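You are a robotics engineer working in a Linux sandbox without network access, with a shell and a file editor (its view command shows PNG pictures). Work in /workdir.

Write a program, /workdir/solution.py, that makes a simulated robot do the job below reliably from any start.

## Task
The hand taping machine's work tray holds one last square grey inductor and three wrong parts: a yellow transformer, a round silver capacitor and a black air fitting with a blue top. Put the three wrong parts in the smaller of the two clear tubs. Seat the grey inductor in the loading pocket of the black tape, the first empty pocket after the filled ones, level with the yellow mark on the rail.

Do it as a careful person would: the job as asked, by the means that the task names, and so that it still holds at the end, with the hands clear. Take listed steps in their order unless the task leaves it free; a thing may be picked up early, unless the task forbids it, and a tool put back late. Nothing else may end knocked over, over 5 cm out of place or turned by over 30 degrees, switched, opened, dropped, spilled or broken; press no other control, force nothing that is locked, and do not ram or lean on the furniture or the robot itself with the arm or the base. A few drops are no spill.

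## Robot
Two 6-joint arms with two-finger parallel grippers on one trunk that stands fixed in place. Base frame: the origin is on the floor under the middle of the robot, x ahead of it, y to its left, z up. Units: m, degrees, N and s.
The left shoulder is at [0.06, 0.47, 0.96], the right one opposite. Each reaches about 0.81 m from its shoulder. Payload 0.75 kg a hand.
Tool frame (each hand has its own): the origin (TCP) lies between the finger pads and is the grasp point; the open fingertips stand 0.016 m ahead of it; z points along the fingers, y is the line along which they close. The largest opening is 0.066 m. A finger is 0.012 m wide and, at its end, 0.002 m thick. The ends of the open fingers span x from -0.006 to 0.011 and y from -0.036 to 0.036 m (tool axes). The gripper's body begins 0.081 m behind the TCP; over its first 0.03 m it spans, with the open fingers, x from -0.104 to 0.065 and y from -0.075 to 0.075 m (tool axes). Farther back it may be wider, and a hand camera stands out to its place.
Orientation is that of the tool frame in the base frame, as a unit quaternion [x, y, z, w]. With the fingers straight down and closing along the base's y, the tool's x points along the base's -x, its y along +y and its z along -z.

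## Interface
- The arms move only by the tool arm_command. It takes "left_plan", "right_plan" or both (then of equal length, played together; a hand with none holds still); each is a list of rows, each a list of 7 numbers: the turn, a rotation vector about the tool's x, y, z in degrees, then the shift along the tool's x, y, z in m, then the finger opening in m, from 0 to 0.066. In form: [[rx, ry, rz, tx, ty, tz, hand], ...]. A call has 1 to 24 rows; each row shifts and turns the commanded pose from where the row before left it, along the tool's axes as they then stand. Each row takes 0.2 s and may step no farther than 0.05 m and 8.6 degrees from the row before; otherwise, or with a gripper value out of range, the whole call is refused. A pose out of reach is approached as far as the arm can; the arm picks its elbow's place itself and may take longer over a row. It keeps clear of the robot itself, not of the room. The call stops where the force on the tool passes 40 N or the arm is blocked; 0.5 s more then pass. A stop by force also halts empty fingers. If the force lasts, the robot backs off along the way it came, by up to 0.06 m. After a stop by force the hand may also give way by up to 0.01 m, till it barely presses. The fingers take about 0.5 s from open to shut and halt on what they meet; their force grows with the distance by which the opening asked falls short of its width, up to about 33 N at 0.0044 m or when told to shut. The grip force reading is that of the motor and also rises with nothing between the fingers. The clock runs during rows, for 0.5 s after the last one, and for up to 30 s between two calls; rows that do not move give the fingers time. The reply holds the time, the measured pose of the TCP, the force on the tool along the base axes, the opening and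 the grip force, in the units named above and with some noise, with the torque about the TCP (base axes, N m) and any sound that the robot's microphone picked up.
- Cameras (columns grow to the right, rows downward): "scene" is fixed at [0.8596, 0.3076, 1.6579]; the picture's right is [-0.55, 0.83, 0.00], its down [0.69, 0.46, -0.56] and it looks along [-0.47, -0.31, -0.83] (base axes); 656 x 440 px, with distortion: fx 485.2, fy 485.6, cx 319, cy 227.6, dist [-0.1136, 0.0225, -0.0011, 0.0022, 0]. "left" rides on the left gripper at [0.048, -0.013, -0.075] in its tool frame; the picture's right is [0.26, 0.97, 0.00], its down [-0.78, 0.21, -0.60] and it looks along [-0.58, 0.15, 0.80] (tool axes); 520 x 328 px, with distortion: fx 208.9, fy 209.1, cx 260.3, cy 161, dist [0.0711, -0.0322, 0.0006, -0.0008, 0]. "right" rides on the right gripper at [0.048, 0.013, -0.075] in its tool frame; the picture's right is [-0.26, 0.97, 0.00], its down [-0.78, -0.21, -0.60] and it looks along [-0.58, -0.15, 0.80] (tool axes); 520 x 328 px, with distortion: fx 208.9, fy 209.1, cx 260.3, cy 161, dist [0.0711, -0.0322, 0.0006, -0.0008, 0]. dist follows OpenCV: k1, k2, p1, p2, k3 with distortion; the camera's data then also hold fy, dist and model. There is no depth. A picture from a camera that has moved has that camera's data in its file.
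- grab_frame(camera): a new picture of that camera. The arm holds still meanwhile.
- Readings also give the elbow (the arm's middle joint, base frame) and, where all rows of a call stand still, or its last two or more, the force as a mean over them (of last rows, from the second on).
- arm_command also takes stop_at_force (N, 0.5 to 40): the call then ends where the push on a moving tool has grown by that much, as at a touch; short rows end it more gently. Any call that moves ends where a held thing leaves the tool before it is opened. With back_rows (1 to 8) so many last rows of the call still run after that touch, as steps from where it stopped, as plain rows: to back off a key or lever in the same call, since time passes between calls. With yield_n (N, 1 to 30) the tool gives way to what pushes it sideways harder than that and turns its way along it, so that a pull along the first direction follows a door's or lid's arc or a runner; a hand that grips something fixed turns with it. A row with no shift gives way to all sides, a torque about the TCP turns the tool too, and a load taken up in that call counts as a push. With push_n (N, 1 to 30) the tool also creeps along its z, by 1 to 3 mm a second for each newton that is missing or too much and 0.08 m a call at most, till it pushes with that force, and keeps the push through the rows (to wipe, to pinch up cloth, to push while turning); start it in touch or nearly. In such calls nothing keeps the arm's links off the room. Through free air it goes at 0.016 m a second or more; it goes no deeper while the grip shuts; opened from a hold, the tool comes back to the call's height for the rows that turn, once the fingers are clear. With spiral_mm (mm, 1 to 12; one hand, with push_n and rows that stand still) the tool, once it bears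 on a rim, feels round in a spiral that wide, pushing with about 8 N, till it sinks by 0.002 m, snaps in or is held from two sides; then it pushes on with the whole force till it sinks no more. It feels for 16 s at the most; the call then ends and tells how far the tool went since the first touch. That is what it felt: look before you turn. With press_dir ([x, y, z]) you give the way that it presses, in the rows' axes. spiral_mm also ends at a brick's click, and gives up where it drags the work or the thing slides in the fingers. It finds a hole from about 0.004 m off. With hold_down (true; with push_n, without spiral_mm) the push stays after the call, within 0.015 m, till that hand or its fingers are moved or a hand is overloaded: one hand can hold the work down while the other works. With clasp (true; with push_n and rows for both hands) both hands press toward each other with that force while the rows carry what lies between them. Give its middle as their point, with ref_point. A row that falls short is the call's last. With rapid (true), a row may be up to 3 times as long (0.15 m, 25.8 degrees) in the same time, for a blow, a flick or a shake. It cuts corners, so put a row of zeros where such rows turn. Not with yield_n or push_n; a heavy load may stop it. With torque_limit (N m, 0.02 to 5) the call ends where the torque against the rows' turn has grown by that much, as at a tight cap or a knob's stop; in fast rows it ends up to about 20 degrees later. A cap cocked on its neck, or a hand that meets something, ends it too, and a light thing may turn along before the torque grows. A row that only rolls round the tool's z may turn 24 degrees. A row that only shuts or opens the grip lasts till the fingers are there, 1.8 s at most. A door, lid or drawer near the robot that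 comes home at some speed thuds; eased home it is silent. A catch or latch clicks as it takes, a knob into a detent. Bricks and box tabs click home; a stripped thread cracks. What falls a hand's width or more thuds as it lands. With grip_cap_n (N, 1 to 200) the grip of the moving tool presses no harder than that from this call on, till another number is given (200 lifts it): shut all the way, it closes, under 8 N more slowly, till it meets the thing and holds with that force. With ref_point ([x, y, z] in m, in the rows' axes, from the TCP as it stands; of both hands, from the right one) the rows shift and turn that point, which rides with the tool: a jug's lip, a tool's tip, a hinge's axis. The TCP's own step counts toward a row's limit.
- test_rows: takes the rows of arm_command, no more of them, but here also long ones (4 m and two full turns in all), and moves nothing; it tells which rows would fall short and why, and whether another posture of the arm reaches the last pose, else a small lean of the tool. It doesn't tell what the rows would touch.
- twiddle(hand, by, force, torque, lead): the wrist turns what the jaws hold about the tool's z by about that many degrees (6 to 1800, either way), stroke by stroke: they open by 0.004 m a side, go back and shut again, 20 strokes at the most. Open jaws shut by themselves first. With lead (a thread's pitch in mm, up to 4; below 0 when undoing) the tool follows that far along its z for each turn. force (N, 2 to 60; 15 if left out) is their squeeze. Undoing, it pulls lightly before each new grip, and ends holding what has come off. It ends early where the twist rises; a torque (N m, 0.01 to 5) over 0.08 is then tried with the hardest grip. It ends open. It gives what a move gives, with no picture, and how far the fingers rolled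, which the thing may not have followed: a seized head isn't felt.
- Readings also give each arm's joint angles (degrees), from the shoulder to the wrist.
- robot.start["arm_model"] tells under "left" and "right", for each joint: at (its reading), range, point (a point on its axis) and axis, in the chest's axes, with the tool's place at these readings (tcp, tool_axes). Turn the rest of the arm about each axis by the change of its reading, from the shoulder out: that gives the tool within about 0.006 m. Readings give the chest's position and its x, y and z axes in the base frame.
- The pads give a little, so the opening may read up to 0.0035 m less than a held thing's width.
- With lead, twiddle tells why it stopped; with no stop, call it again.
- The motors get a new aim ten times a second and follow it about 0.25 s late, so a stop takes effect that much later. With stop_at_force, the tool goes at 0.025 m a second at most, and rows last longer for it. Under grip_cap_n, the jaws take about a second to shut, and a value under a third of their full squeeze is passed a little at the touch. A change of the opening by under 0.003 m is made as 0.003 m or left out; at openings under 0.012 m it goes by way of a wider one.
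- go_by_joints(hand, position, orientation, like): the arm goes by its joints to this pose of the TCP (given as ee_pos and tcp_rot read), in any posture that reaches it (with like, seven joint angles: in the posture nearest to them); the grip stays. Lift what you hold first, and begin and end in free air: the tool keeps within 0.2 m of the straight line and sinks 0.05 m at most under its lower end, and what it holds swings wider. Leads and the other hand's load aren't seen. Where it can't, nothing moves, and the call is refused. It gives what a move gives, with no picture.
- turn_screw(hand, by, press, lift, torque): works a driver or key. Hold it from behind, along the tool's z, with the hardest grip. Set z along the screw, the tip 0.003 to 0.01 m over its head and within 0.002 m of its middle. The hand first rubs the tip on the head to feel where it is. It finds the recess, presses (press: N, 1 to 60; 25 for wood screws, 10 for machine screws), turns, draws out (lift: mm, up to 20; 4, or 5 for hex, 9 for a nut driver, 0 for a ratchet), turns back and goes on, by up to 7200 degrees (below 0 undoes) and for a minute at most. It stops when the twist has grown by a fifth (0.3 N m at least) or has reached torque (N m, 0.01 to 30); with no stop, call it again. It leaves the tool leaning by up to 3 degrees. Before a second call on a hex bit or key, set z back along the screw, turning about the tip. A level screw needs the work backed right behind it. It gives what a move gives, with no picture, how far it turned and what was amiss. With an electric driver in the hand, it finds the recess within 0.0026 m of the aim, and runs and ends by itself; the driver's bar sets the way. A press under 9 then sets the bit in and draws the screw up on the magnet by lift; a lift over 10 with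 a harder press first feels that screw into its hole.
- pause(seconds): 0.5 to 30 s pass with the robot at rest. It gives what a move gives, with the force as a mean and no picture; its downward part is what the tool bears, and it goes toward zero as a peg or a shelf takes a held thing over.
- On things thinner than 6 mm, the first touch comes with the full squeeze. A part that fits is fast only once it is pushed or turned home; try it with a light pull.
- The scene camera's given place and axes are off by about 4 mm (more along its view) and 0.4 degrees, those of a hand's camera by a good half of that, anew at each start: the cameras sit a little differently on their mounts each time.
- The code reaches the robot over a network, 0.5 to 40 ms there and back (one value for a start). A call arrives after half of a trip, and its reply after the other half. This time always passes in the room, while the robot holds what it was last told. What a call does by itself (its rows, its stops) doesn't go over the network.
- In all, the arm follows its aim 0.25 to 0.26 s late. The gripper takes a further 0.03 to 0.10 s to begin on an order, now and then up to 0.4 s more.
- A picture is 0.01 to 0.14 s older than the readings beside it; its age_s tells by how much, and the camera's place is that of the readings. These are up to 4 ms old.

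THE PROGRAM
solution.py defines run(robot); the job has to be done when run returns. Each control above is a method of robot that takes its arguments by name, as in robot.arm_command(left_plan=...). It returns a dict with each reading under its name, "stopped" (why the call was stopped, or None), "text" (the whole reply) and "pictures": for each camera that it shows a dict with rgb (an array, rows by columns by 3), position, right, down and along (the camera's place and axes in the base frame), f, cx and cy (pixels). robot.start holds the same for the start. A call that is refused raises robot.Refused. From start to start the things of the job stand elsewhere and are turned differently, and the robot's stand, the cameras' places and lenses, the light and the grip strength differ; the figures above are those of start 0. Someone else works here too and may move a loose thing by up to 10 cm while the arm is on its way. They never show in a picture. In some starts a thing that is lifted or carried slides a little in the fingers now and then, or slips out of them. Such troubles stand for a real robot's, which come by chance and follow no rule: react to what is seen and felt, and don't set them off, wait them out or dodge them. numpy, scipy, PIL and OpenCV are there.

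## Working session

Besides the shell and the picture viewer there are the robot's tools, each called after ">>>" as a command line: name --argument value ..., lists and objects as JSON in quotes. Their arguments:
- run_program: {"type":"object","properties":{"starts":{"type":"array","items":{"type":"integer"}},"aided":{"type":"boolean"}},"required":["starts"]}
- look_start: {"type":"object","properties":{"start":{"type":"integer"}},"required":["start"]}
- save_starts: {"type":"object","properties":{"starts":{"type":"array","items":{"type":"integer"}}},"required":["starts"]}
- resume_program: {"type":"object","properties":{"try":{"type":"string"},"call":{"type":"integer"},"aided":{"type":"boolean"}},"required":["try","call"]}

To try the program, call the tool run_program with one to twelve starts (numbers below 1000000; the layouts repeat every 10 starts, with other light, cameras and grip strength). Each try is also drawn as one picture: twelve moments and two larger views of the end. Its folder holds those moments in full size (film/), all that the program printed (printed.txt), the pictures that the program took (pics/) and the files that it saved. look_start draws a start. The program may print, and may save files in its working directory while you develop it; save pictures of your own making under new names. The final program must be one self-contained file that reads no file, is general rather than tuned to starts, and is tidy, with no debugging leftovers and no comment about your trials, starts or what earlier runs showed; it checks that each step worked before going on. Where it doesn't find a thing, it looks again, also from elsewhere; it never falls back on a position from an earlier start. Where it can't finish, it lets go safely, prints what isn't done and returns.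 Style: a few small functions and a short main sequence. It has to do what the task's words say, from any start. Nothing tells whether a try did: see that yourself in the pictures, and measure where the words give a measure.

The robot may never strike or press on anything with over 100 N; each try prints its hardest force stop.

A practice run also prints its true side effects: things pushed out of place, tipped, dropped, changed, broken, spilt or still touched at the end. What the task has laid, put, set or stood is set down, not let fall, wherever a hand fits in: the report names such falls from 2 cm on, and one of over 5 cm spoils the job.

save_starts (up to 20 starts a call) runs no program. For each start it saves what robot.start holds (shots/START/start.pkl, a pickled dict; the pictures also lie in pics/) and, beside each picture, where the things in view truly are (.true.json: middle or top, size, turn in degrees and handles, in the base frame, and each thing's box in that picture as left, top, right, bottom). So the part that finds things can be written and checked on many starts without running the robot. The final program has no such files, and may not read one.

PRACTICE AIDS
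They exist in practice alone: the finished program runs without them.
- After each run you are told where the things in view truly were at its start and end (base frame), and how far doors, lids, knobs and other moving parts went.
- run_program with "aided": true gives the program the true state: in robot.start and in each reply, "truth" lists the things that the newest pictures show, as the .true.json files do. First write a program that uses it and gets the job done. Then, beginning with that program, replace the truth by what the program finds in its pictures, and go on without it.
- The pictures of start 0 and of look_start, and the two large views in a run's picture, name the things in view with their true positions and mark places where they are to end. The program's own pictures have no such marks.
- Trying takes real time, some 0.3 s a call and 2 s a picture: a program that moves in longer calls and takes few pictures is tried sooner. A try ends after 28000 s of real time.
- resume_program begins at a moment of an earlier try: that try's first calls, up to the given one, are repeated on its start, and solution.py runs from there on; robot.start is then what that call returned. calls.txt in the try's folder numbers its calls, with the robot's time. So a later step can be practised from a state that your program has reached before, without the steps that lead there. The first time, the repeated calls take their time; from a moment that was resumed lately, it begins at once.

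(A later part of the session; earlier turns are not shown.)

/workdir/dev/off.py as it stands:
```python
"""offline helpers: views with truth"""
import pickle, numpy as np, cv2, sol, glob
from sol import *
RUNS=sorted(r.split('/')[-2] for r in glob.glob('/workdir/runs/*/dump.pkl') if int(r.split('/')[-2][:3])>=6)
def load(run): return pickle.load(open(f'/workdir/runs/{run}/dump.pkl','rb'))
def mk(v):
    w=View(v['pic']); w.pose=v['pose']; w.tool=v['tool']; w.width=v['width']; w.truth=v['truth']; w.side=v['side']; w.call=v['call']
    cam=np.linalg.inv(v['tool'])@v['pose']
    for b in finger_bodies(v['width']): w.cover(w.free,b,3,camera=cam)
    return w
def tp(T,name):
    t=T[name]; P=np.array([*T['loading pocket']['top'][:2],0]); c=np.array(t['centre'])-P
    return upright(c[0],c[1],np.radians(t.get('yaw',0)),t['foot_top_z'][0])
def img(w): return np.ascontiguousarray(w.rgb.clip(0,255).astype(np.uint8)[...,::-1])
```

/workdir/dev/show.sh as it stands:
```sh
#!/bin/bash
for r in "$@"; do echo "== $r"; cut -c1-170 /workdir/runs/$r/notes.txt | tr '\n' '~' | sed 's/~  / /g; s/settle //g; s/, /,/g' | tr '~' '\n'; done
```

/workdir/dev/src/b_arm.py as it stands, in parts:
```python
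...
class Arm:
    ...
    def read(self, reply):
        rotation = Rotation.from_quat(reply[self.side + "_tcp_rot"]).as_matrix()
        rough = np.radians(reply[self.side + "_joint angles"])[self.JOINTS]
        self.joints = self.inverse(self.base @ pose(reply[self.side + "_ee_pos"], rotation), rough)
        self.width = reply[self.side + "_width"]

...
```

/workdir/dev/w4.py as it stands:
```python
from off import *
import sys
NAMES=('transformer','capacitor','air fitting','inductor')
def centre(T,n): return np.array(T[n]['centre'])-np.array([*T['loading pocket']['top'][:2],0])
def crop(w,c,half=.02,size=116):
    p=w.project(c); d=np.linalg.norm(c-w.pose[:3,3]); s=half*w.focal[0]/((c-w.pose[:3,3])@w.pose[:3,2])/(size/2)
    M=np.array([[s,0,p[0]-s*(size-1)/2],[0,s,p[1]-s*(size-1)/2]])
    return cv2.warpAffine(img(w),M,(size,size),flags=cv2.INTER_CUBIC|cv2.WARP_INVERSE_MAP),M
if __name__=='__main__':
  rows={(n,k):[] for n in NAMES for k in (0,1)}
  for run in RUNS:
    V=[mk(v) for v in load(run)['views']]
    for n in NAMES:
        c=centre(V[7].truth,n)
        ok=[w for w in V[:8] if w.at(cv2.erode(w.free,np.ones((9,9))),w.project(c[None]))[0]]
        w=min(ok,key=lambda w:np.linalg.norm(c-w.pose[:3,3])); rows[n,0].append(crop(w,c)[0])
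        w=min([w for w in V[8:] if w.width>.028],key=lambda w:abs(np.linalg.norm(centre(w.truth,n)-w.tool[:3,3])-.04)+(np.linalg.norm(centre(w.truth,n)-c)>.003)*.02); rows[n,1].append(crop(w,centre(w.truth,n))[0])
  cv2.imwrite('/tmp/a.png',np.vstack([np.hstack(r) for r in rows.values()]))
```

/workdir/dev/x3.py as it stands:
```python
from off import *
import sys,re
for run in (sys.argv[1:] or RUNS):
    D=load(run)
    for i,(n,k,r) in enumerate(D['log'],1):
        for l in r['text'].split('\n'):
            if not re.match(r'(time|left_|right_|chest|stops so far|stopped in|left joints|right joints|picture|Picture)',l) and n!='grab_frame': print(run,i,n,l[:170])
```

>>> run_program --starts '[39,49,20,43,44,45]' --aided true

```text
start 39: the program ran to its end; ended at 388 s after 222 calls; force stops 0; side effects: none; picture: runs/018_start39/film.png
truly, at the start (base frame, m): transformer middle [0.471, -0.109, 0.803], turned -61.0 degrees; far hand taper reject tub middle [0.646, -0.104, 0.826], turned 84.0 degrees; capacitor middle [0.465, 0.013, 0.804], turned -42.0 degrees; air fitting middle [0.458, 0.291, 0.807], turned 100.0 degrees; inductor middle [0.579, 0.094, 0.807], turned -84.0 degrees; far hand taper loading pocket top [0.39, 0.11, 0.802], turned -90.0 degrees; far hand taper feed button middle [0.308, -0.06, 0.778], slid to -0.0 (shut 0.0, open 0.004); inductor feed tub middle [0.55, 0.152, 0.818], turned -86.0 degrees
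truly, at the end (base frame, m): far hand taper reject tub middle [0.645, -0.104, 0.826], turned 84.0 degrees; capacitor middle [0.664, -0.067, 0.808], turned 97.0 degrees; air fitting middle [0.629, -0.095, 0.811], turned 93.0 degrees; inductor middle [0.39, 0.11, 0.809], turned -90.0 degrees; far hand taper loading pocket top [0.39, 0.11, 0.802], turned -90.0 degrees; far hand taper feed button middle [0.308, -0.06, 0.778], slid to -0.0 (shut 0.0, open 0.004); narrow carrier tape reel middle [0.459, -0.63, 0.828], turned 90.0 degrees; far hand taper supply spindle middle [0.468, -0.63, 0.83], turned to -0.1 degrees (shut 0.0, open 360.0); inductor feed tub middle [0.55, 0.152, 0.818], turned -86.0 degrees
truly, parts that move: far hand taper feed button slides from 0 (shut) to 4 (open) mm: -0 at the start, -0 to -0 on the way, -0 at the end; far hand taper supply spindle turns from 0 (shut) to 360 (open) degrees: -0.1 at the start, -0.1 to -0.1 on the way, -0.1 at the end; far hand taper sealing head slides from 0 (shut) to 11 (open) mm: -0 at the start, -0 to -0 on the way, -0 at the end; far hand taper power switch turns from -25 (shut) to 25 (open) degrees: 25 at the start, 25 to 25 on the way, 25 at the end; far hand taper heat dial turns from 0 (shut) to 210 (open) degrees: 140 at the start, 140 to 140 on the way, 140 at the end

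start 49: the program ran to its end; ended at 326 s after 184 calls; force stops 0; side effects: none; picture: runs/018_start49/film.png
truly, at the start (base frame, m): transformer middle [0.471, -0.109, 0.803], turned -61.0 degrees; far hand taper reject tub middle [0.646, -0.104, 0.826], turned 84.0 degrees; capacitor middle [0.465, 0.013, 0.804], turned -42.0 degrees; air fitting middle [0.458, 0.291, 0.807], turned 100.0 degrees; inductor middle [0.579, 0.094, 0.807], turned -84.0 degrees; far hand taper loading pocket top [0.39, 0.11, 0.802], turned -90.0 degrees; far hand taper feed button middle [0.308, -0.06, 0.778], slid to -0.0 (shut 0.0, open 0.004); inductor feed tub middle [0.55, 0.152, 0.818], turned -86.0 degrees; far hand taper sealing head middle [0.39, 0.61, 0.834], slid to -0.0 (shut 0.0, open 0.011)
truly, at the end (base frame, m): far hand taper reject tub middle [0.646, -0.104, 0.826], turned 84.0 degrees; capacitor middle [0.673, -0.051, 0.808], turned -77.0 degrees; air fitting middle [0.659, -0.077, 0.811], turned -23.0 degrees; inductor middle [0.39, 0.109, 0.809], turned -89.0 degrees; far hand taper loading pocket top [0.39, 0.11, 0.802], turned -90.0 degrees; far hand taper feed button middle [0.308, -0.06, 0.778], slid to -0.0 (shut 0.0, open 0.004); narrow carrier tape reel middle [0.459, -0.63, 0.828], turned 90.0 degrees; far hand taper supply spindle middle [0.468, -0.63, 0.83], turned to -0.1 degrees (shut 0.0, open 360.0); inductor feed tub middle [0.55, 0.152, 0.818], turned -86.0 degrees
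truly, parts that move: far hand taper feed button slides from 0 (shut) to 4 (open) mm: -0 at the start, -0 to -0 on the way, -0 at the end; far hand taper sealing head slides from 0 (shut) to 11 (open) mm: -0 at the start, -0 to -0 on the way, -0 at the end; far hand taper supply spindle turns from 0 (shut) to 360 (open) degrees: -0.1 at the start, -0.1 to -0.1 on the way, -0.1 at the end; far hand taper heat dial turns from 0 (shut) to 210 (open) degrees: 140 at the start, 140 to 140 on the way, 140 at the end

start 20: the program ran to its end; ended at 345 s after 186 calls; force stops 0; side effects: none; picture: runs/018_start20/film.png
truly, at the start (base frame, m): transformer middle [0.495, -0.035, 0.803], turned 8.0 degrees; far hand taper reject tub middle [0.616, -0.064, 0.826], turned -106.0 degrees; capacitor middle [0.462, -0.103, 0.804], turned -44.0 degrees; air fitting middle [0.59, 0.289, 0.807], turned -19.0 degrees; inductor middle [0.542, 0.101, 0.807], turned -84.0 degrees; far hand taper loading pocket top [0.39, 0.16, 0.802], turned -90.0 degrees; far hand taper feed button middle [0.308, -0.01, 0.778], slid to -0.0 (shut 0.0, open 0.004); inductor feed tub middle [0.514, 0.16, 0.818], turned -86.0 degrees
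truly, at the end (base frame, m): transformer middle [0.623, -0.064, 0.807], turned 49.0 degrees; far hand taper reject tub middle [0.616, -0.064, 0.826], turned -106.0 degrees; capacitor middle [0.652, -0.034, 0.808], turned -20.0 degrees; air fitting middle [0.621, -0.011, 0.809], turned -25.0 degrees; inductor middle [0.391, 0.161, 0.809], turned -91.0 degrees; far hand taper loading pocket top [0.39, 0.16, 0.802], turned -90.0 degrees; narrow carrier tape reel middle [0.459, -0.58, 0.828], turned 90.0 degrees; inductor feed tub middle [0.514, 0.16, 0.818], turned -86.0 degrees; far hand taper sealing head middle [0.39, 0.66, 0.834], slid to -0.0 (shut 0.0, open 0.011); far hand taper feed button middle [0.308, -0.01, 0.778], slid to -0.0 (shut 0.0, open 0.004)
truly, parts that move: far hand taper feed button slides from 0 (shut) to 4 (open) mm: -0 at the start, -0 to -0 on the way, -0 at the end; far hand taper supply spindle turns from 0 (shut) to 360 (open) degrees: -0.1 at the start, -0.1 to -0.1 on the way, -0.1 at the end; far hand taper sealing head slides from 0 (shut) to 11 (open) mm: -0 at the start, -0 to -0 on the way, -0 at the end; far hand taper heat dial turns from 0 (shut) to 210 (open) degrees: 140 at the start, 140 to 140 on the way, 140 at the end; far hand taper power switch turns from -25 (shut) to 25 (open) degrees: 25 at the start, 25 to 25 on the way, 25 at the end; far hand taper emergency stop button slides from 0 (shut) to 12 (open) mm: 0 at the start, 0 to 0 on the way, 0 at the end

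start 43: the program ran to its end; ended at 383 s after 220 calls; force stops 0; side effects: none; picture: runs/018_start43/film.png
truly, at the start (base frame, m): transformer middle [0.48, -0.081, 0.803], turned 47.0 degrees; far hand taper reject tub middle [0.635, -0.024, 0.826], turned -93.0 degrees; capacitor middle [0.522, -0.061, 0.804], turned -128.0 degrees; air fitting middle [0.47, 0.342, 0.807], turned 99.0 degrees; inductor middle [0.579, 0.143, 0.807], turned -84.0 degrees; far hand taper loading pocket top [0.39, 0.16, 0.802], turned -90.0 degrees; far hand taper feed button middle [0.308, -0.01, 0.778], slid to -0.0 (shut 0.0, open 0.004); inductor feed tub middle [0.55, 0.201, 0.818], turned -86.0 degrees
truly, at the end (base frame, m): transformer middle [0.648, -0.017, 0.807], turned 4.0 degrees; far hand taper reject tub middle [0.635, -0.024, 0.826], turned -93.0 degrees; capacitor middle [0.652, -0.043, 0.808], turned -110.0 degrees; air fitting middle [0.63, -0.042, 0.811], turned 71.0 degrees; inductor middle [0.389, 0.161, 0.809], turned -90.0 degrees; far hand taper loading pocket top [0.39, 0.16, 0.802], turned -90.0 degrees; narrow carrier tape reel middle [0.459, -0.58, 0.828], turned 90.0 degrees; inductor feed tub middle [0.55, 0.201, 0.818], turned -86.0 degrees; far hand taper sealing head middle [0.39, 0.66, 0.834], slid to -0.0 (shut 0.0, open 0.011); far hand taper power switch middle [0.577, 0.66, 0.975], turned to 25.0 degrees (shut -25.0, open 25.0); far hand taper feed button middle [0.308, -0.01, 0.778], slid to -0.0 (shut 0.0, open 0.004); far hand taper heat dial middle [0.579, 0.65, 0.885], turned to 140.0 degrees (shut 0.0, open 210.0)
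truly, parts that move: far hand taper feed button slides from 0 (shut) to 4 (open) mm: -0 at the start, -0 to -0 on the way, -0 at the end; far hand taper supply spindle turns from 0 (shut) to 360 (open) degrees: -0.1 at the start, -0.1 to -0.1 on the way, -0.1 at the end; far hand taper sealing head slides from 0 (shut) to 11 (open) mm: -0 at the start, -0 to -0 on the way, -0 at the end; far hand taper power switch turns from -25 (shut) to 25 (open) degrees: 25 at the start, 25 to 25 on the way, 25 at the end; far hand taper heat dial turns from 0 (shut) to 210 (open) degrees: 140 at the start, 140 to 140 on the way, 140 at the end; far hand taper emergency stop button slides from 0 (shut) to 12 (open) mm: 0 at the start, 0 to 0 on the way, 0 at the end

start 44: the program ran to its end; ended at 359 s after 204 calls; force stops 1, the hardest at 40 N; side effects: none; picture: runs/018_start44/film.png
truly, at the start (base frame, m): transformer middle [0.468, -0.037, 0.803], turned 87.0 degrees; far hand taper reject tub middle [0.61, -0.084, 0.826], turned 165.0 degrees; capacitor middle [0.468, -0.098, 0.804], turned 102.0 degrees; air fitting middle [0.582, 0.303, 0.807], turned -89.0 degrees; inductor middle [0.542, 0.052, 0.807], turned -84.0 degrees; far hand taper loading pocket top [0.39, 0.11, 0.802], turned -90.0 degrees; far hand taper feed button middle [0.308, -0.06, 0.778], slid to -0.0 (shut 0.0, open 0.004); inductor feed tub middle [0.513, 0.11, 0.818], turned -86.0 degrees
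truly, at the end (base frame, m): transformer middle [0.606, -0.079, 0.807], turned 60.0 degrees; far hand taper reject tub middle [0.61, -0.084, 0.826], turned 165.0 degrees; capacitor middle [0.633, -0.072, 0.808], turned 121.0 degrees; air fitting middle [0.59, -0.052, 0.811], turned -142.0 degrees; inductor middle [0.39, 0.108, 0.809], turned -94.0 degrees; far hand taper loading pocket top [0.39, 0.11, 0.802], turned -90.0 degrees; far hand taper sealing head middle [0.39, 0.61, 0.834], slid to -0.0 (shut 0.0, open 0.011); narrow carrier tape reel middle [0.459, -0.63, 0.828], turned 90.0 degrees; far hand taper feed button middle [0.308, -0.06, 0.778], slid to -0.0 (shut 0.0, open 0.004); inductor feed tub middle [0.513, 0.11, 0.818], turned -86.0 degrees
truly, parts that move: far hand taper feed button slides from 0 (shut) to 4 (open) mm: -0 at the start, -0 to -0 on the way, -0 at the end; far hand taper supply spindle turns from 0 (shut) to 360 (open) degrees: -0.1 at the start, -0.1 to -0.1 on the way, -0.1 at the end; far hand taper sealing head slides from 0 (shut) to 11 (open) mm: -0 at the start, -0 to -0 on the way, -0 at the end; far hand taper heat dial turns from 0 (shut) to 210 (open) degrees: 140 at the start, 140 to 140 on the way, 140 at the end; far hand taper power switch turns from -25 (shut) to 25 (open) degrees: 25 at the start, 25 to 25 on the way, 25 at the end; far hand taper emergency stop button slides from 0 (shut) to 12 (open) mm: 0 at the start, 0 to 0 on the way, 0 at the end

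start 45: the program ran to its end; ended at 345 s after 192 calls; force stops 0; side effects: none; picture: runs/018_start45/film.png
truly, at the start (base frame, m): transformer middle [0.519, -0.078, 0.803], turned 87.0 degrees; far hand taper reject tub middle [0.605, -0.115, 0.826], turned -93.0 degrees; capacitor middle [0.521, -0.188, 0.804], turned -78.0 degrees; air fitting middle [0.539, 0.251, 0.807], turned 79.0 degrees; inductor middle [0.549, 0.052, 0.807], turned -84.0 degrees; far hand taper loading pocket top [0.39, 0.11, 0.802], turned -90.0 degrees; far hand taper feed button middle [0.308, -0.06, 0.778], slid to -0.0 (shut 0.0, open 0.004); inductor feed tub middle [0.52, 0.11, 0.818], turned -86.0 degrees
truly, at the end (base frame, m): transformer middle [0.611, -0.112, 0.807], turned 100.0 degrees; far hand taper reject tub middle [0.605, -0.115, 0.826], turned -93.0 degrees; capacitor middle [0.627, -0.082, 0.808], turned -58.0 degrees; air fitting middle [0.633, -0.133, 0.811], turned -9.0 degrees; inductor middle [0.39, 0.111, 0.809], turned -88.0 degrees; far hand taper loading pocket top [0.39, 0.11, 0.802], turned -90.0 degrees; far hand taper sealing head middle [0.39, 0.61, 0.834], slid to -0.0 (shut 0.0, open 0.011); far hand taper feed button middle [0.308, -0.06, 0.778], slid to -0.0 (shut 0.0, open 0.004); narrow carrier tape reel middle [0.459, -0.63, 0.828], turned 90.0 degrees; inductor feed tub middle [0.52, 0.11, 0.818], turned -86.0 degrees; far hand taper heat dial middle [0.579, 0.6, 0.885], turned to 140.0 degrees (shut 0.0, open 210.0)
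truly, parts that move: far hand taper feed button slides from 0 (shut) to 4 (open) mm: -0 at the start, -0 to -0 on the way, -0 at the end; far hand taper supply spindle turns from 0 (shut) to 360 (open) degrees: -0.1 at the start, -0.1 to -0.1 on the way, -0.1 at the end; far hand taper sealing head slides from 0 (shut) to 11 (open) mm: -0 at the start, -0 to -0 on the way, -0 at the end; far hand taper heat dial turns from 0 (shut) to 210 (open) degrees: 140 at the start, 140 to 140 on the way, 140 at the end
```

```bash
cd /workdir/dev; cat > z2.py <<'EOF'
from off import *
import sys
for run in sys.argv[1:]:
    D=load(run); T=D['views'][-1]['truth']; tub=tp(T,'reject tub')
    print(run,[(n,(np.linalg.inv(tub)@np.r_[np.array(T[n]['centre'])-[*T['loading pocket']['top'][:2],0],1])[:3].round(3).tolist(),T[n].get('tilt')) for n in ('transformer','capacitor','air fitting')])
    print(open(f'/workdir/runs/{run}/printed.txt').read())
EOF
python3 z2.py 018_start39 018_start49; ./show.sh 018_start39 018_start44
```

```text
018_start39 [('transformer', [-0.006, -0.014, 0.011], 0), ('capacitor', [0.039, -0.015, 0.012], 92), ('air fitting', [0.007, 0.017, 0.015], 0)]

018_start49 [('transformer', [-0.008, -0.011, 0.011], 0), ('capacitor', [0.056, -0.021, 0.012], 0), ('air fitting', [0.028, -0.01, 0.015], 0)]

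== 018_start39
left mount [6.6,2.3,-4.1] 0.84
left cal [0.9,0.2,0.2,-3.3,0.5,2.2] [5.4,2.3,2.9] 886 752 0
right mount [0.4,-1.8,-0.0] 0.87
right cal [-1.1,-0.3,-0.1,2.9,1.2,4.1] [6.4,6.2,-0.8] 605 504 0 small tub 38.5 25.3 err(-1.0,0.0,-0) large tub 40.7 25.3 err(1.0,0.0,0) see air r0 s0.87 [0.07,0.183] 37 err(1.5,2.0,27) see tra r0 s0.84 [0.082,-0.218] 118 err(0.5,0.5,-1) see ind r0 s1.02 [0.19,-0.016] 6 err(1.0,0.0,0) see cap r0 s1.09 [0.075,-0.096] 47 err(0.0,0.5,-1)
pick right transformer h28 t26 l0 r0.459 see tra r0 s0.91 [0.082,-0.219] 118 err(1.0,0.0,-1) [0.2,-0.6,-0.2] see tra r0 s0.93 [0.083,-0.218] 120 err(1.5,0.5,1) [0.3,0.6,1.7] gripped 20.7
put right transformer [0.268,-0.223,0.803] cost 8.5 h0 t30 l10 r0.591 shows 7.1 [2.6,1.5,-0.2] small tub 28.7 31.1 err(0.0,0.0,0) see tra r0 s0.93 [0.269,-0.221] 94 err(0.5,-0.5,-1)
pick right capacitor h47 t23 l-0 r0.551 see cap r0 s1.04 [0.076,-0.097] 45 err(1.0,-0.5,-3) [2.0,-0.3,3.3] see cap r0 s1.02 [0.076,-0.097] 47 err(1.0,-0.5,-1) [-2.1,-1.1,-3.0] [0.4,0.4,0.4] gripped 15.3
put right capacitor [0.267,-0.173,0.809] cost 24.243 h0 t33 l20 r0.593 shows 7.0 [0.3,-0.3,-1.0] small tub 28.8 31.2 err(0.0,0.0,0) see tra r0 s0.92 [0.269,-0.221] 94 err(0.5,-0.5,-1) see cap r1 s1.15 [0.273,-0.179] 7 err(-1.5,-2.0,0 LYING)
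pick left air fitting h15 t23 l0 r0.377 see air r0 s0.01 [0.056,0.191] -3 err(-51.5,32.0,-16) small tub 37.9 41.5 err(-1.0,0.0,-0) large tub 41.7 45.6 err(1.0,1.0,0) see air r0 s0.89 [0.109,0.161] 26 err(2.0,1.5,13) see ind r0 s1.05 [0.19,-0.016] 6 err(1.0,-0.5,0)
pick left air fitting h-82 t20 l-0 r0.448 see air r0 s0.81 [0.107,0.158] 19 err(0.0,-1.5,6) [-0.4,0.5,-0.4] see air r0 s0.78 [0.108,0.157] 12 err(0.5,-2.5,-1) [-2.7,0.1,-2.3] [2.5,0.2,1.2] gripped 13.3
put left air fitting [0.11,-0.117,0.798] cost 1.26 h-52 t20 l0 r0.579 [1.3,0.8,2.0]
pick right air fitting h45 t20 l0 r0.573 see air r0 s0.82 [0.11,-0.115] 50 err(-0.7,-0.6,5) [1.1,2.2,3.8] see air r0 s0.83 [0.11,-0.115] 88 err(-1.2,-0.6,43) [1.5,0.1,1.2] gripped 13.6
put right air fitting [0.241,-0.212,0.809] cost 20.41 h0 t20 l20 r0.587 shows 10.6 [-1.3,0.3,-1.5] small tub 29.5 31.7 err(0.0,0.0,0) see tra r0 s0.94 [0.269,-0.221] 94 err(0.5,-0.5,-1) see air r0 s0.86 [0.24,-0.204] 23 err(1.0,0.5,20) see cap r1 s1.15 [0.272,-0.179] 7 err(-2.0,-2.0,0 LYING)
pick left inductor h-76 t26 l-0 r0.573 see ind r0 s0.82 [0.189,-0.015] 10 err(0.0,0.5,4) [1.2,-0.0,6.1] see ind r0 s0.82 [0.189,-0.015] 10 err(0.0,0.5,4) [-0.1,0.5,0.0] gripped 17.0
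put left inductor [0.155,0.078,0.802] cost 2.041 h-90 t26 l0 r0.519 [1.7,-1.6,1.7]
pick left inductor h-1 t-0 l0 r0.565 see ind r0 s0.78 [0.157,0.075] -3 err(-0.2,-1.7,-5) [-0.2,3.0,-2.2] see ind r0 s0.69 [0.156,0.075] 1 err(-1.2,-1.7,-1) [-0.4,-1.4,2.6] gripped 16.7
put left inductor [0.0,0.0,0.805] cost 0.681 h0 t-0 l0 r0.490 [-1.8,0.4,-1.1] [0.3,-0.0,0.4] seated 0.87 [-0.0,0.002,0.817] 0
== 018_start44
left mount [-0.4,0.8,1.2] 0.85
left cal [0.2,-0.2,0.4,1.0,-0.1,-0.1] [-1.9,7.3,2.1] 919 788 2
right mount [-1.1,-1.0,-0.4] 0.81
right cal [-0.1,0.1,-0.1,-1.6,1.7,3.2] [-6.4,9.6,1.1] 596 469 0 small tub 44.7 25.3 err(1.0,0.0,0) large tub 34.0 25.3 err(-1.0,0.0,2) see air r0 s0.77 [0.194,0.195] 69 err(2.0,2.0,-22) see tra r0 s0.77 [0.079,-0.146] 86 err(0.5,0.5,-1) see ind r0 s0.86 [0.153,-0.058] 7 err(1.0,0.0,1) see cap r0 s0.93 [0.08,-0.208] 7 err(1.5,0.0,-5)
pick right transformer h86 t26 l0 r0.525 see tra r0 s0.88 [0.077,-0.145] 88 err(-1.0,1.5,1) [-1.4,1.1,-0.4] see tra r0 s0.86 [0.078,-0.145] 88 err(-0.5,1.5,1) [-0.4,0.4,0.1] gripped 16.8
put right transformer [0.216,-0.185,0.803] cost 5.197 h75 t26 l-10 r0.578 shows 9.1 [-0.1,1.2,1.4] small tub 28.3 31.1 err(1.0,0.0,0) see tra r0 s0.80 [0.216,-0.188] 60 err(0.0,0.5,0)
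pick right capacitor h7 t33 l-0 r0.463 see cap r0 s0.99 [0.08,-0.207] 9 err(1.5,1.0,-3) [2.6,-1.1,1.5] see cap r0 s0.97 [0.08,-0.207] 11 err(1.5,1.0,-1) [-1.4,1.3,0.9] gripped 15.4
put right capacitor [0.247,-0.179,0.809] cost 10.341 h30 t33 l0 r0.587
STOPPED stopped in row 2 (right hand): the force on the tool passed its limit at 40 N (the reading [0.234,-0.189,0.904] 0.015 shows 8.0 [-0.9,-2.2,-7.6] small tub 27.6 30.4 err(1.0,0.0,0) see tra r0 s0.78 [0.217,-0.188] 60 err(0.5,0.5,0) see cap r0 s1.02 [0.244,-0.181] 32 err(1.0,0.5,1)
pick left air fitting h30 t33 l-0 r0.480 see air r0 s0.85 [0.193,0.195] 42 err(1.0,2.0,41) [-0.9,-2.6,-2.4] see air r0 s0.79 [0.194,0.196] 4 err(1.5,2.5,3) [-0.4,0.5,-0.4] gripped 13.6
put left air fitting [0.095,-0.177,0.798] cost 3.658 h-52 t33 l0 r0.573 [0.5,-1.3,2.5]
pick right air fitting h45 t30 l-0 r0.480 see air r0 s0.81 [0.095,-0.178] -94 err(1.2,2.3,1) [0.9,-0.9,0.1] see air r0 s0.81 [0.096,-0.177] -129 err(2.2,2.8,-34) [0.8,0.8,1.8] gripped 13.6
put right air fitting [0.201,-0.16,0.803] cost 9.526 h90 t30 l-10 r0.585 shows 9.3 [-0.8,1.1,-0.8] small tub 27.4 30.1 err(1.0,0.0,0) see tra r0 s0.79 [0.216,-0.188] 60 err(0.0,0.5,0) see air r0 s0.80 [0.201,-0.161] 25 err(0.5,1.0,-13) see cap r0 s1.01 [0.244,-0.181] 32 err(1.0,1.0,1)
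pick left inductor h-75 t26 l0 r0.567 see ind r0 s0.02 [0.16,-0.044] 30 err(33.0,-41.0,18) small tub 43.9 48.3 err(1.0,0.0,0) large tub 34.1 37.5 err(-1.0,0.0,2) see ind r0 s0.86 [0.127,-0.003] 13 err(0.0,0.0,1)
pick left inductor h-77 t7 l0 r0.570 see ind r0 s0.85 [0.126,-0.002] 13 err(-1.0,1.0,1) [2.3,1.7,2.3] see ind r0 s0.93 [0.126,-0.002] 15 err(-1.0,1.0,3) [-0.9,-1.7,-1.1] gripped 16.8
put left inductor [0.0,0.0,0.805] cost 3.54 h-90 t7 l0 r0.477 [0.1,0.1,1.0] seated 0.77 [-0.001,-0.002,0.817] -4
```

View /workdir/runs/018_start39/film.png

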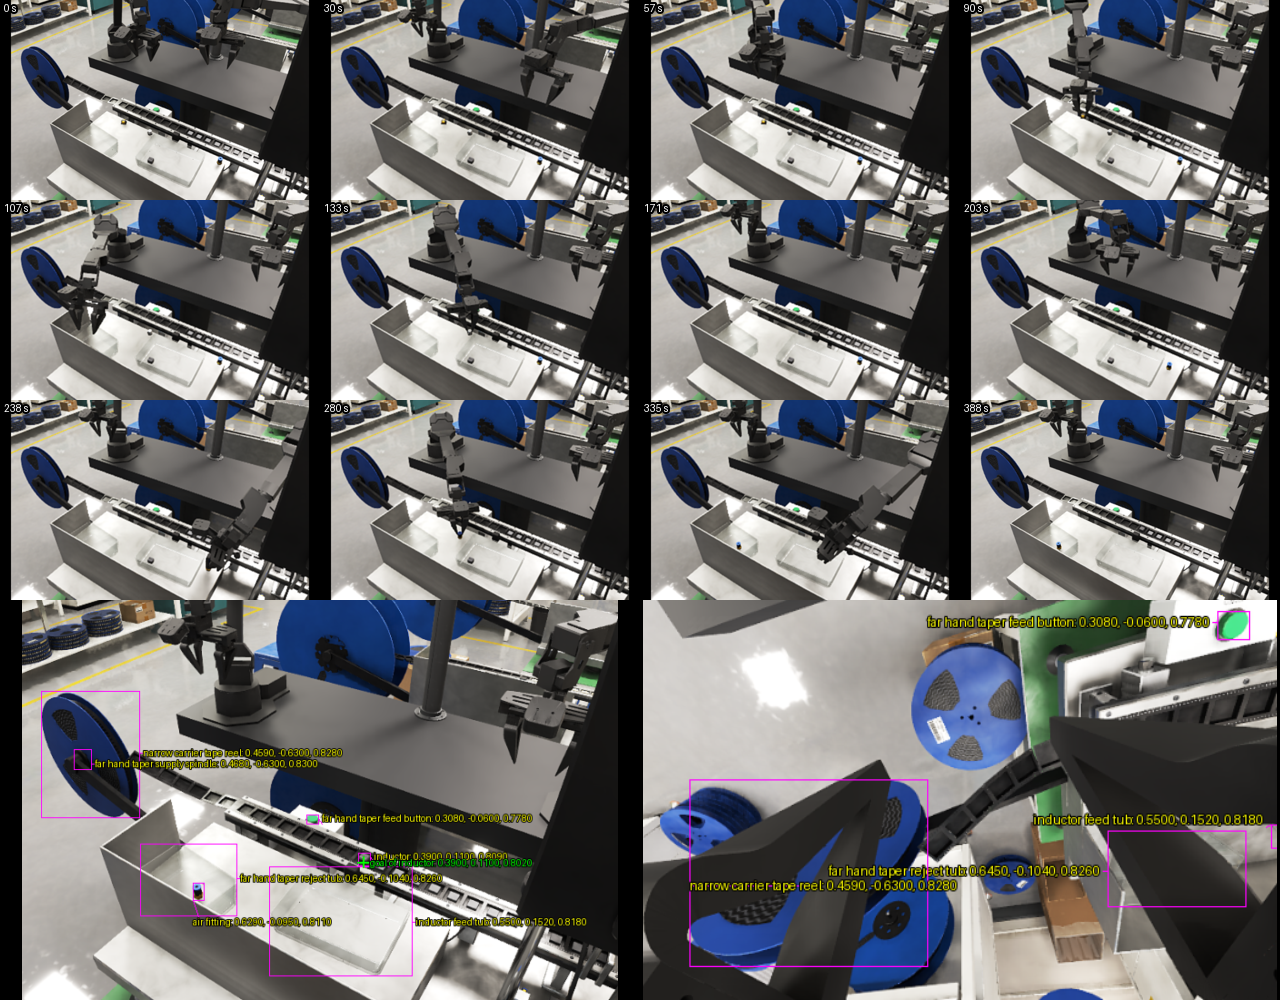

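```bash
cd /workdir/dev; grep -c "" /workdir/runs/01[3-8]*/notes.txt | wc -l; grep -H "MISHAP" /workdir/runs/0*/notes.txt | cut -c14-150; echo; grep -H "STOPPED" /workdir/runs/01[3-8]*/notes.txt | cut -c14-170; echo; grep -H "LYING" /workdir/runs/01[3-8]*/notes.txt | grep -c .; python3 x3.py $(ls /workdir/runs | grep -E "^01[3-8]") | grep -v "force on the tool passed" | cut -c1-170 | head -40
```

```text
31
/011_start10/notes.txt:MISHAP the fingers are empty
/014_start30/notes.txt:MISHAP the fingers are empty
/014_start38/notes.txt:MISHAP the fingers are empty
/015_start32/notes.txt:MISHAP the fingers are empty
/015_start32/notes.txt:MISHAP the fingers are empty
/015_start37/notes.txt:MISHAP the fingers are empty
/015_start37/notes.txt:MISHAP the fingers are empty
/015_start40/notes.txt:MISHAP the fingers are empty
/015_start40/notes.txt:MISHAP the fingers are empty
/017_start39/notes.txt:MISHAP the fingers are empty
/017_start39/notes.txt:MISHAP the fingers are empty
/017_start39/notes.txt:MISHAP the fingers are empty
/017_start39/notes.txt:MISHAP the fingers are empty
/017_start39/notes.txt:MISHAP the fingers are empty

/013_start23/notes.txt:STOPPED stopped in row 4 (right hand): the force on the tool passed its limit at 40 N (the reading [0.248, -0.192, 0.848] 0.032
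/013_start23/notes.txt:STOPPED stopped in row 4 (right hand): the force on the tool passed its limit at 40 N (the reading [0.245, -0.194, 0.855] 0.032
/014_start30/notes.txt:STOPPED stopped in row 3 (right hand): the held thing left the tool; the commanded pose is now the [0.07, -0.263, 0.835] 0.0
/014_start33/notes.txt:STOPPED stopped in row 10 (right hand): the force on the tool passed its limit at 40 N (the readin [0.248, -0.194, 0.898] 0.026
/016_start48/notes.txt:STOPPED stopped in row 1 (right hand): the force on the tool passed its limit at 40 N (the reading [0.241, -0.22, 0.891] 0.048
/018_start44/notes.txt:STOPPED stopped in row 2 (right hand): the force on the tool passed its limit at 40 N (the reading [0.234, -0.189, 0.904] 0.015

254
013_start24 366 arm_command right hand out of reach, approached as far as the arm can: row 1 (row 1: the arm can't take that pose from this posture; short by 0.0 m and 6.
```

```bash
cd /workdir/dev; ./show.sh 014_start30 014_start38 | cut -c1-330; cat x7.py; cat faults.py
```

```text
== 014_start30
left cal [1.1,0.8,-0.5,-3.6,0.6,1.8] [-6.8,-80.9,4.0,-2.6,2.7,1.3] 934 774
right cal [0.1,1.2,-1.3,-1.9,0.3,-1.0] [-15.5,-75.1,2.7,3.5,-0.1,-3.8] 571 470 small tub 43.2 25.3 err(0.0,0.0,-1) large tub 36.4 25.3 err(2.0,0.0,-0) see tra r0 s0.95 [0.105,-0.195] 9 err(0.0,-0.5,1) see air r0 s0.86 [0.203,0.131] 28 err(2.5,2.0,-43) see ind r0 s1.05 [0.153,-0.058] 4 err(1.0,0.5,-2) see cap r0 s1.05 [0.073,-0.2
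pick right transformer h9 t30 l0 r0.539 see tra r0 s0.81 [0.105,-0.194] 9 err(0.0,0.5,1) [3.1,-1.1,-1.8] see tra r0 s0.95 [0.106,-0.194] 9 err(1.0,0.5,1) [-1.1,-0.4,0.5] gripped 16.7
put right transformer [0.237,-0.235,0.809] cost 19.064 h68 t30 l-10 r0.592 shows 7.7 [0.0,-0.2,-2.4] small tub 25.2 27.5 err(0.0,-1.0,0) see tra r0 s0.96 [0.24,-0.236] 62 err(0.0,-1.0,1)
pick right capacitor h0 t36 l0 r0.463 see cap r0 s0.94 [0.073,-0.262] 45 err(1.0,0.5,-1) [0.8,0.5,0.2] see cap r0 s0.96 [0.074,-0.262] 45 err(2.0,0.5,-1) [0.4,0.1,-0.1] gripped 18.3
STOPPED stopped in row 3 (right hand): the held thing left the tool; the commanded pose is now the [0.07,-0.263,0.835] 0.0
MISHAP the fingers are empty small tub 39.0 42.2 err(0.0,-1.0,-0) large tub 38.2 41.9 err(2.0,1.0,-0) see air r0 s0.92 [0.203,0.13] 21 err(2.5,0.5,40) see ind r0 s1.01 [0.153,-0.058] 7 err(1.0,1.0,1) see cap r1 s1.12 [0.149,-0.223] -64 err(-1.0,0.0,2 LYING)
pick right capacitor h4 t36 l0 r0.538 see cap r1 s0.94 [0.149,-0.222] -66 err(-1.0,0.5,0 LYING) [1.1,0.1,1.0] see cap r1 s0.88 [0.149,-0.223] -59 err(-1.0,0.0,7 LYING) [-0.1,0.1,0.3] gripped 15.2
put right capacitor [0.254,-0.203,0.809] cost 20.113 h60 t40 l-10 r0.593 shows 5.4 [-0.9,2.5,-0.8] small tub 25.4 26.8 err(0.0,-1.0,0) see tra r0 s0.96 [0.241,-0.235] 60 err(0.5,-0.5,-1) see cap r1 s1.07 [0.265,-0.188] -57 err(-2.0,-1.0,-3 LYING)
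pick left air fitting h-75 t23 l-0 r0.523 see air r0 s0.82 [0.202,0.129] -34 err(1.5,0.0,-15) [-0.8,-0.5,0.4] see air r0 s0.78 [0.202,0.129] -76 err(2.0,0.0,33) [-1.9,0.9,0.5] gripped 13.6
put left air fitting [0.11,-0.162,0.798] cost 1.115 h-52 t23 l0 r0.565 [-0.1,-1.8,1.8]
pick right air fitting h45 t26 l0 r0.553 see air r0 s0.79 [0.109,-0.163] -87 err(1.3,2.0,-1) [3.3,0.6,4.2] see air r0 s0.85 [0.109,-0.164] -126 err(1.3,1.5,-40) [-1.3,0.6,-0.3] gripped 13.3
put right air fitting [0.225,-0.202,0.809] cost 21.487 h-7 t26 l20 r0.592 shows 9.0 [-0.6,0.1,-2.2] small tub 25.6 27.5 err(0.0,0.0,0) see tra r0 s0.97 [0.241,-0.235] 60 err(0.5,-0.5,-1) see air r0 s0.91 [0.224,-0.194] 54 err(1.0,0.0,7) see cap r1 s1.11 [0.265,-0.188] -57 err(-2.0,-1.0,-3 LYING)
pick left inductor h-75 t33 l-0 r0.522 see ind r0 s0.83 [0.151,-0.048] 7 err(6.0,-21.0,0)
pick left inductor h-0 t13 l0 r0.564 see ind r0 s0.05 [0.163,-0.034] -18 err(29.5,-56.0,-27) small tub 38.1 40.4 err(0.0,-1.0,-0) large tub 36.6 40.1 err(2.0,1.0,-1) see ind r0 s0.93 [0.134,0.023] 7 err(0.5,0.5,-2)
pick left inductor h-83 t-0 l0 r0.548 see ind r0 s0.77 [0.134,0.024] 7 err(0.5,1.5,-2) [-0.8,-1.3,1.4] see ind r0 s0.84 [0.134,0.024] 9 err(1.0,2.0,0) [-0.4,0.8,1.0] gripped 16.7
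put left inductor [0.0,0.0,0.806] cost 2.423 h-90 t-0 l0 r0.457 [-1.3,1.1,-0.4] seated 0.89 [-0.0,0.001,0.817] -4
== 014_start38
left cal [0.8,0.0,0.1,-1.6,-0.1,6.6] [-3.5,-3.7,2.7,-3.9,0.2,4.0] 915 843
right cal [-1.1,-0.3,0.1,2.2,-2.3,1.1] [-15.4,-0.7,-0.0,-0.1,1.0,-1.7] 644 520 small tub 45.6 25.3 err(0.0,0.0,-1) large tub 45.8 25.3 err(1.0,0.0,-0) see tra r0 s0.85 [0.098,-0.138] 71 err(0.5,0.0,1) see air r0 s0.78 [0.18,0.166] 23 err(2.0,1.5,2) see ind r0 s0.87 [0.19,-0.025] 2 err(1.0,-0.5,-4) see cap r0 s0.94 [0.141,-0.243]
pick right transformer h71 t36 l0 r0.524 see tra r0 s-0.01 [0.084,-0.152] 98 err(-24.5,37.0,24) small tub 42.7 46.9 err(0.0,0.0,-0) large tub 44.8 49.2 err(1.0,0.0,0) see tra r0 s0.80 [0.109,-0.188] 73 err(0.5,1.0,-1) see air r0 s0.79 [0.181,0.165] 4 err(2.5,0.5,-17) see ind r0 s0.88 [0.19,-0.025] 6 err(1.0,0.0,0) see cap r0 s0.
pick right transformer h73 t33 l-0 r0.520 see tra r0 s0.90 [0.108,-0.188] 73 err(-0.5,1.0,-1) [-1.3,-0.6,-0.7] see tra r0 s0.88 [0.108,-0.188] 73 err(-0.5,1.0,-1) [0.8,-0.1,1.9] gripped 16.8
put right transformer [0.25,-0.216,0.809] cost 17.011 h-7 t36 l10 r0.592 shows 6.4 [0.4,-2.7,0.9] small tub 27.9 30.3 err(1.0,0.0,0) see tra r0 s0.88 [0.252,-0.216] 2 err(0.0,0.0,1)
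pick right capacitor h-15 t43 l0 r0.508 see cap r0 s1.09 [0.14,-0.244] 32 err(-0.5,-1.0,-3) [2.0,-1.9,3.8] see cap r0 s1.09 [0.14,-0.244] 32 err(-0.5,-1.0,-3) [-0.6,0.4,-1.7]
MISHAP the fingers are empty small tub 43.1 47.1 err(1.0,0.0,-1) large tub 44.9 49.2 err(1.0,0.0,0) see air r0 s0.79 [0.181,0.165] 24 err(2.5,0.5,3) see ind r0 s0.89 [0.19,-0.025] 6 err(1.0,0.0,0) see cap r0 s0.99 [0.162,-0.269] 79 err(1.5,-0.5,1)
pick right capacitor h23 t40 l0 r0.476 see cap r0 s1.05 [0.161,-0.269] 75 err(1.0,0.0,-3) [-0.5,1.4,0.4] see cap r0 s1.08 [0.161,-0.269] 80 err(1.0,0.0,2) [1.0,-1.4,1.4] gripped 16.8
put right capacitor [0.254,-0.182,0.814] cost 25.722 h0 t43 l10 r0.592 shows 6.5 [-0.5,-0.2,1.1] small tub 27.6 28.9 err(1.0,0.0,0) see tra r0 s0.88 [0.253,-0.216] 2 err(1.0,0.0,1) see cap r1 s0.86 [0.254,-0.181] -55 err(-1.0,-1.5,9 LYING)
pick left air fitting h-22 t40 l0 r0.479 see air r0 s0.83 [0.18,0.163] 2 err(1.5,-1.0,-19) [0.7,-0.4,0.8] see air r0 s0.78 [0.182,0.163] 9 err(3.5,-1.0,-12) [0.2,-0.8,-0.7] gripped 13.4
put left air fitting [0.095,-0.117,0.798] cost 6.041 h-37 t40 l-0 r0.579 [0.9,-0.9,0.8]
pick right air fitting h45 t30 l-0 r0.536 see air r0 s0.81 [0.093,-0.116] -44 err(0.5,0.6,40) [0.5,-1.2,5.3] see air r0 s0.85 [0.094,-0.116] -86 err(1.5,0.6,-2) [0.3,-0.1,0.3] gripped 13.4
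put right air fitting [0.222,-0.213,0.814] cost 22.298 h0 t30 l10 r0.585 shows 8.8 [-1.1,0.8,-0.8] small tub 28.2 30.1 err(1.0,0.0,0) see tra r0 s0.80 [0.253,-0.216] 2 err(0.5,0.0,1) see air r0 s0.83 [0.223,-0.215] 4 err(1.0,0.5,-1) see cap r1 s0.71 [0.255,-0.179] -152 err(-0.5,1.0,2 LYING)
pick left inductor h-69 t46 l0 r0.593 see ind r0 s0.73 [0.189,-0.023] 8 err(-0.5,2.0,2) [0.4,0.1,0.5] see ind r0 s0.68 [0.188,-0.021] 11 err(-1.0,3.5,5) [-0.3,-1.8,-2.5] [-0.5,0.7,-3.1] [1.2,-0.3,4.3] gripped 16.8
put left inductor [0.0,0.0,0.806] cost 16.072 h-89 t36 l0 r0.475 [0.9,1.2,-0.4] seated 0.76 [-0.001,-0.004,0.816] 4
from w4 import *
np.set_printoptions(precision=1,suppress=True,linewidth=200)
for run in sys.argv[1:]:
    D=load(run); last=None
    for v in D['views']:
        now={n:centre(v['truth'],n)[:2]*1e3 for n in ('reject tub','inductor feed tub')}
        if last and any(abs(now[n]-last[n]).max()>1.1 for n in now): print(run,'calls',lc,v['call'],v['side'],[now[n]-last[n] for n in now],'tool before',lt*1e3,'after',v['tool'][:3,3]*1e3)
        last=now; lc=v['call']; lt=v['tool'][:3,3]
"""dev-only: injected faults, to exercise the recovery paths"""
import sol, numpy as np
from sol import *
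def install(drop, rim, probe=False):
    state=dict(drop=drop,rim=list(rim))
    low=Cell.lower
    def lower(cell,arm,part,place,tol):
        if part.name in state['drop']:
            state['drop']=[n for n in state['drop'] if n!=part.name]
            note('FAULT drop',part.name,arm.tool[:3,3])
            arm.robot.arm_command(**{arm.side+'_plan':[[0]*6+[0.035]]*3})
        pocket=np.linalg.norm(place[:2,3])<.03
        if pocket and probe:
            for d in [(0,0)]+state['rim']+[(0,0)]:
                note('FAULT rim',d); ok=low(cell,arm,part,pose((*d,0))@place,tol); cell.look(arm); note('  after look',(arm.tool[:3,3]-place[:3,3]-(*d,0))*1e3)
            state['rim']=[]; return ok
        if pocket and state['rim']:
            d=state['rim'].pop(0); note('FAULT rim',d); place=pose((*d,0))@place
        return low(cell,arm,part,place,tol)
    Cell.lower=lower
```

```bash
cd /workdir/dev; cat u6.py; echo ------; cat u7b.py; echo ------; cat lay.py | head -30; python3 lay.py 2>/dev/null | head -30
```

```text
"""offline planner check on true and on shuffled layouts"""
from sol import *
import geo,hooks,time,sol,sys,multiprocessing as mp
class Fk:
    Refused=Exception
    def __init__(s,st): s.start=st
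def work(i):
    rng=np.random.default_rng(i)
    st=geo.start(i%10); T=geo.truth(i%10); R=Fk(st); R.truth=T; P=np.array(T['loading pocket']['top'])
    if i>=10: P=np.array([rng.uniform(.39,.45),rng.uniform(.06,.16)])
    sol.locate_machine=lambda v: upright(P[0],P[1],0)
    c=Cell(R); c.small_tub.pose=hooks.tpose(R,'reject tub'); c.large_tub.pose=hooks.tpose(R,'inductor feed tub')
    for p in c.parts: p.pose=hooks.tpose(R,p.name)
    if i>=10:
        for p in c.parts[:3]:
            old=p.pose
            for _ in range(50):
                d=rng.uniform(-.07,.07,2); p.pose=upright(*(old[:2,3]+d),rng.uniform(0,7),old[2,3]); q=p.pose[:3,3]
                if q[0]>.072 and -.31<q[1]<.19 and clearance(q[None,None],c.blocks(p))[0]>.025 and not any(t.contains(q[None])[0] for t in c.tubs): break
            else: p.pose=old
    t=time.time(); out=[]
    for p in c.parts:
        for leg in range(3):
            g0=c.pocket_goal() if p.name=='inductor' else c.tub_goal()
            try: arm,G,g=c.choose(p,g0)
            except Mishap as m: out.append(f'!!!{p.name[:3]} {p.pose[:2,3].round(3)} {m}'); break
            gl=c.grasping(arm,p,tilt_of(G))[0]
            tilt=tilt_of(G); l,Q,spot=c.placing(arm,p,g or g0,(tilt,tilt),heading_of(G))
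            p.pose=upright(*spot[:2],yaw_of(p.pose)+heading_of(Q)-heading_of(G),c.floor(spot[None])[0,2])
            out.append(f"{p.name[:3]} {arm.side[0]} {gl:.0f} t{np.degrees(tilt):.0f}>{'R' if g else ''}{l:.0f} t{np.degrees(tilt_of(Q)):.0f} g{(spot[2]-p.pose[2,3])*1e3:.0f}")
            if g is None: break
    return f'{i} {P[:2].round(2)} '+'|'.join(out)
if __name__=='__main__':
    with mp.Pool(2) as pool: print('\n'.join(pool.map(work,range(int(sys.argv[1]),int(sys.argv[2])),1)))
------
from sol import *
import geo,hooks,time,sol,sys,multiprocessing as mp
class Fk:
    Refused=Exception
    def __init__(s,st): s.start=st
def work(i):
    st=geo.start(i%10); T=geo.truth(i%10); R=Fk(st); R.truth=T; P=np.array(T['loading pocket']['top'])
    sol.locate_machine=lambda v: upright(P[0],P[1],0)
    c=Cell(R); c.small_tub.pose=hooks.tpose(R,'reject tub'); c.large_tub.pose=hooks.tpose(R,'inductor feed tub')
    p=c.parts[3]; p.pose=hooks.tpose(R,p.name); out=[]; t=time.time()
    for leg in range(4):
        last=c.is_handy(p); g0=c.pocket_goal(p) if last else c.handy_goal(p)
        arm,G,g=c.choose(p,g0); tilt=tilt_of(G); l,Q,spot=c.placing(arm,p,g or g0,(tilt,tilt),heading_of(G))
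        p.pose=upright(*spot[:2],yaw_of(p.pose)+heading_of(Q)-heading_of(G),c.floor(spot[None])[0,2])
        out.append(f"{arm.side[0]} {describe(arm,G)} > {spot[:2].round(3)} c{l:.0f} {describe(arm,Q)}")
        p.taken_at=G
        if last: break
    return f'{i} '+' | '.join(out)+' %.0fs'%(time.time()-t)
if __name__=='__main__':
    with mp.Pool(2) as pool: print('\n'.join(pool.map(work,range(10),1)))
------
from geo import *
for i in range(10):
    t=truth(i); P=np.array(t['loading pocket']['top'])
    print(i,'P',P[:2],*[f"{k[:6]} ({v['centre'][0]:.3f},{v['centre'][1]:.3f}|{v.get('yaw',0):.0f})" for k,v in sorted(t.items()) if 'centre' in v and 'button' not in k])
0 P [0.39 0.16] air fi (0.590,0.289|-19) capaci (0.462,-0.103|-44) induct (0.542,0.101|-84) induct (0.514,0.160|-86) reject (0.616,-0.064|-106) transf (0.495,-0.035|8)
1 P [0.39 0.16] air fi (0.582,0.326|-136) capaci (0.473,-0.100|108) induct (0.579,0.122|-84) induct (0.550,0.180|-86) reject (0.620,-0.007|-177) transf (0.501,0.029|107)
2 P [0.39 0.11] air fi (0.555,0.247|-68) capaci (0.462,-0.105|113) induct (0.542,0.051|-84) induct (0.513,0.110|-86) reject (0.611,-0.136|171) transf (0.494,-0.148|-127)
3 P [0.39 0.16] air fi (0.470,0.342|99) capaci (0.522,-0.061|-128) induct (0.579,0.143|-84) induct (0.550,0.201|-86) narrow (0.459,-0.580|90) reject (0.635,-0.024|-93) supply (0.467,-0.580|0) transf (0.480,-0.081|47)
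4 P [0.39 0.11] air fi (0.582,0.303|-89) capaci (0.468,-0.098|102) induct (0.542,0.052|-84) induct (0.513,0.110|-86) reject (0.610,-0.084|165) transf (0.468,-0.037|87)
5 P [0.39 0.11] air fi (0.539,0.251|79) capaci (0.521,-0.188|-78) induct (0.549,0.052|-84) induct (0.520,0.110|-86) reject (0.605,-0.115|-93) transf (0.519,-0.078|87)
6 P [0.39 0.11] air fi (0.562,0.295|82) capaci (0.490,-0.073|-96) induct (0.579,0.086|-84) induct (0.550,0.144|-86) reject (0.635,-0.081|-93) transf (0.541,-0.126|129)
7 P [0.39 0.16] air fi (0.576,0.291|64) capaci (0.467,-0.079|-70) induct (0.550,0.102|-84) induct (0.521,0.160|-86) narrow (0.459,-0.580|90) reject (0.606,-0.065|-93) supply (0.467,-0.580|0) transf (0.516,-0.004|-81)
8 P [0.44 0.06] air fi (0.618,0.224|21) capaci (0.580,-0.183|-56) induct (0.629,0.034|-84) induct (0.600,0.093|-86) reject (0.671,-0.140|84) transf (0.537,-0.078|70)
9 P [0.39 0.11] air fi (0.458,0.291|100) capaci (0.465,0.013|-42) induct (0.579,0.094|-84) induct (0.550,0.152|-86) reject (0.646,-0.104|84) transf (0.471,-0.109|-61)
```

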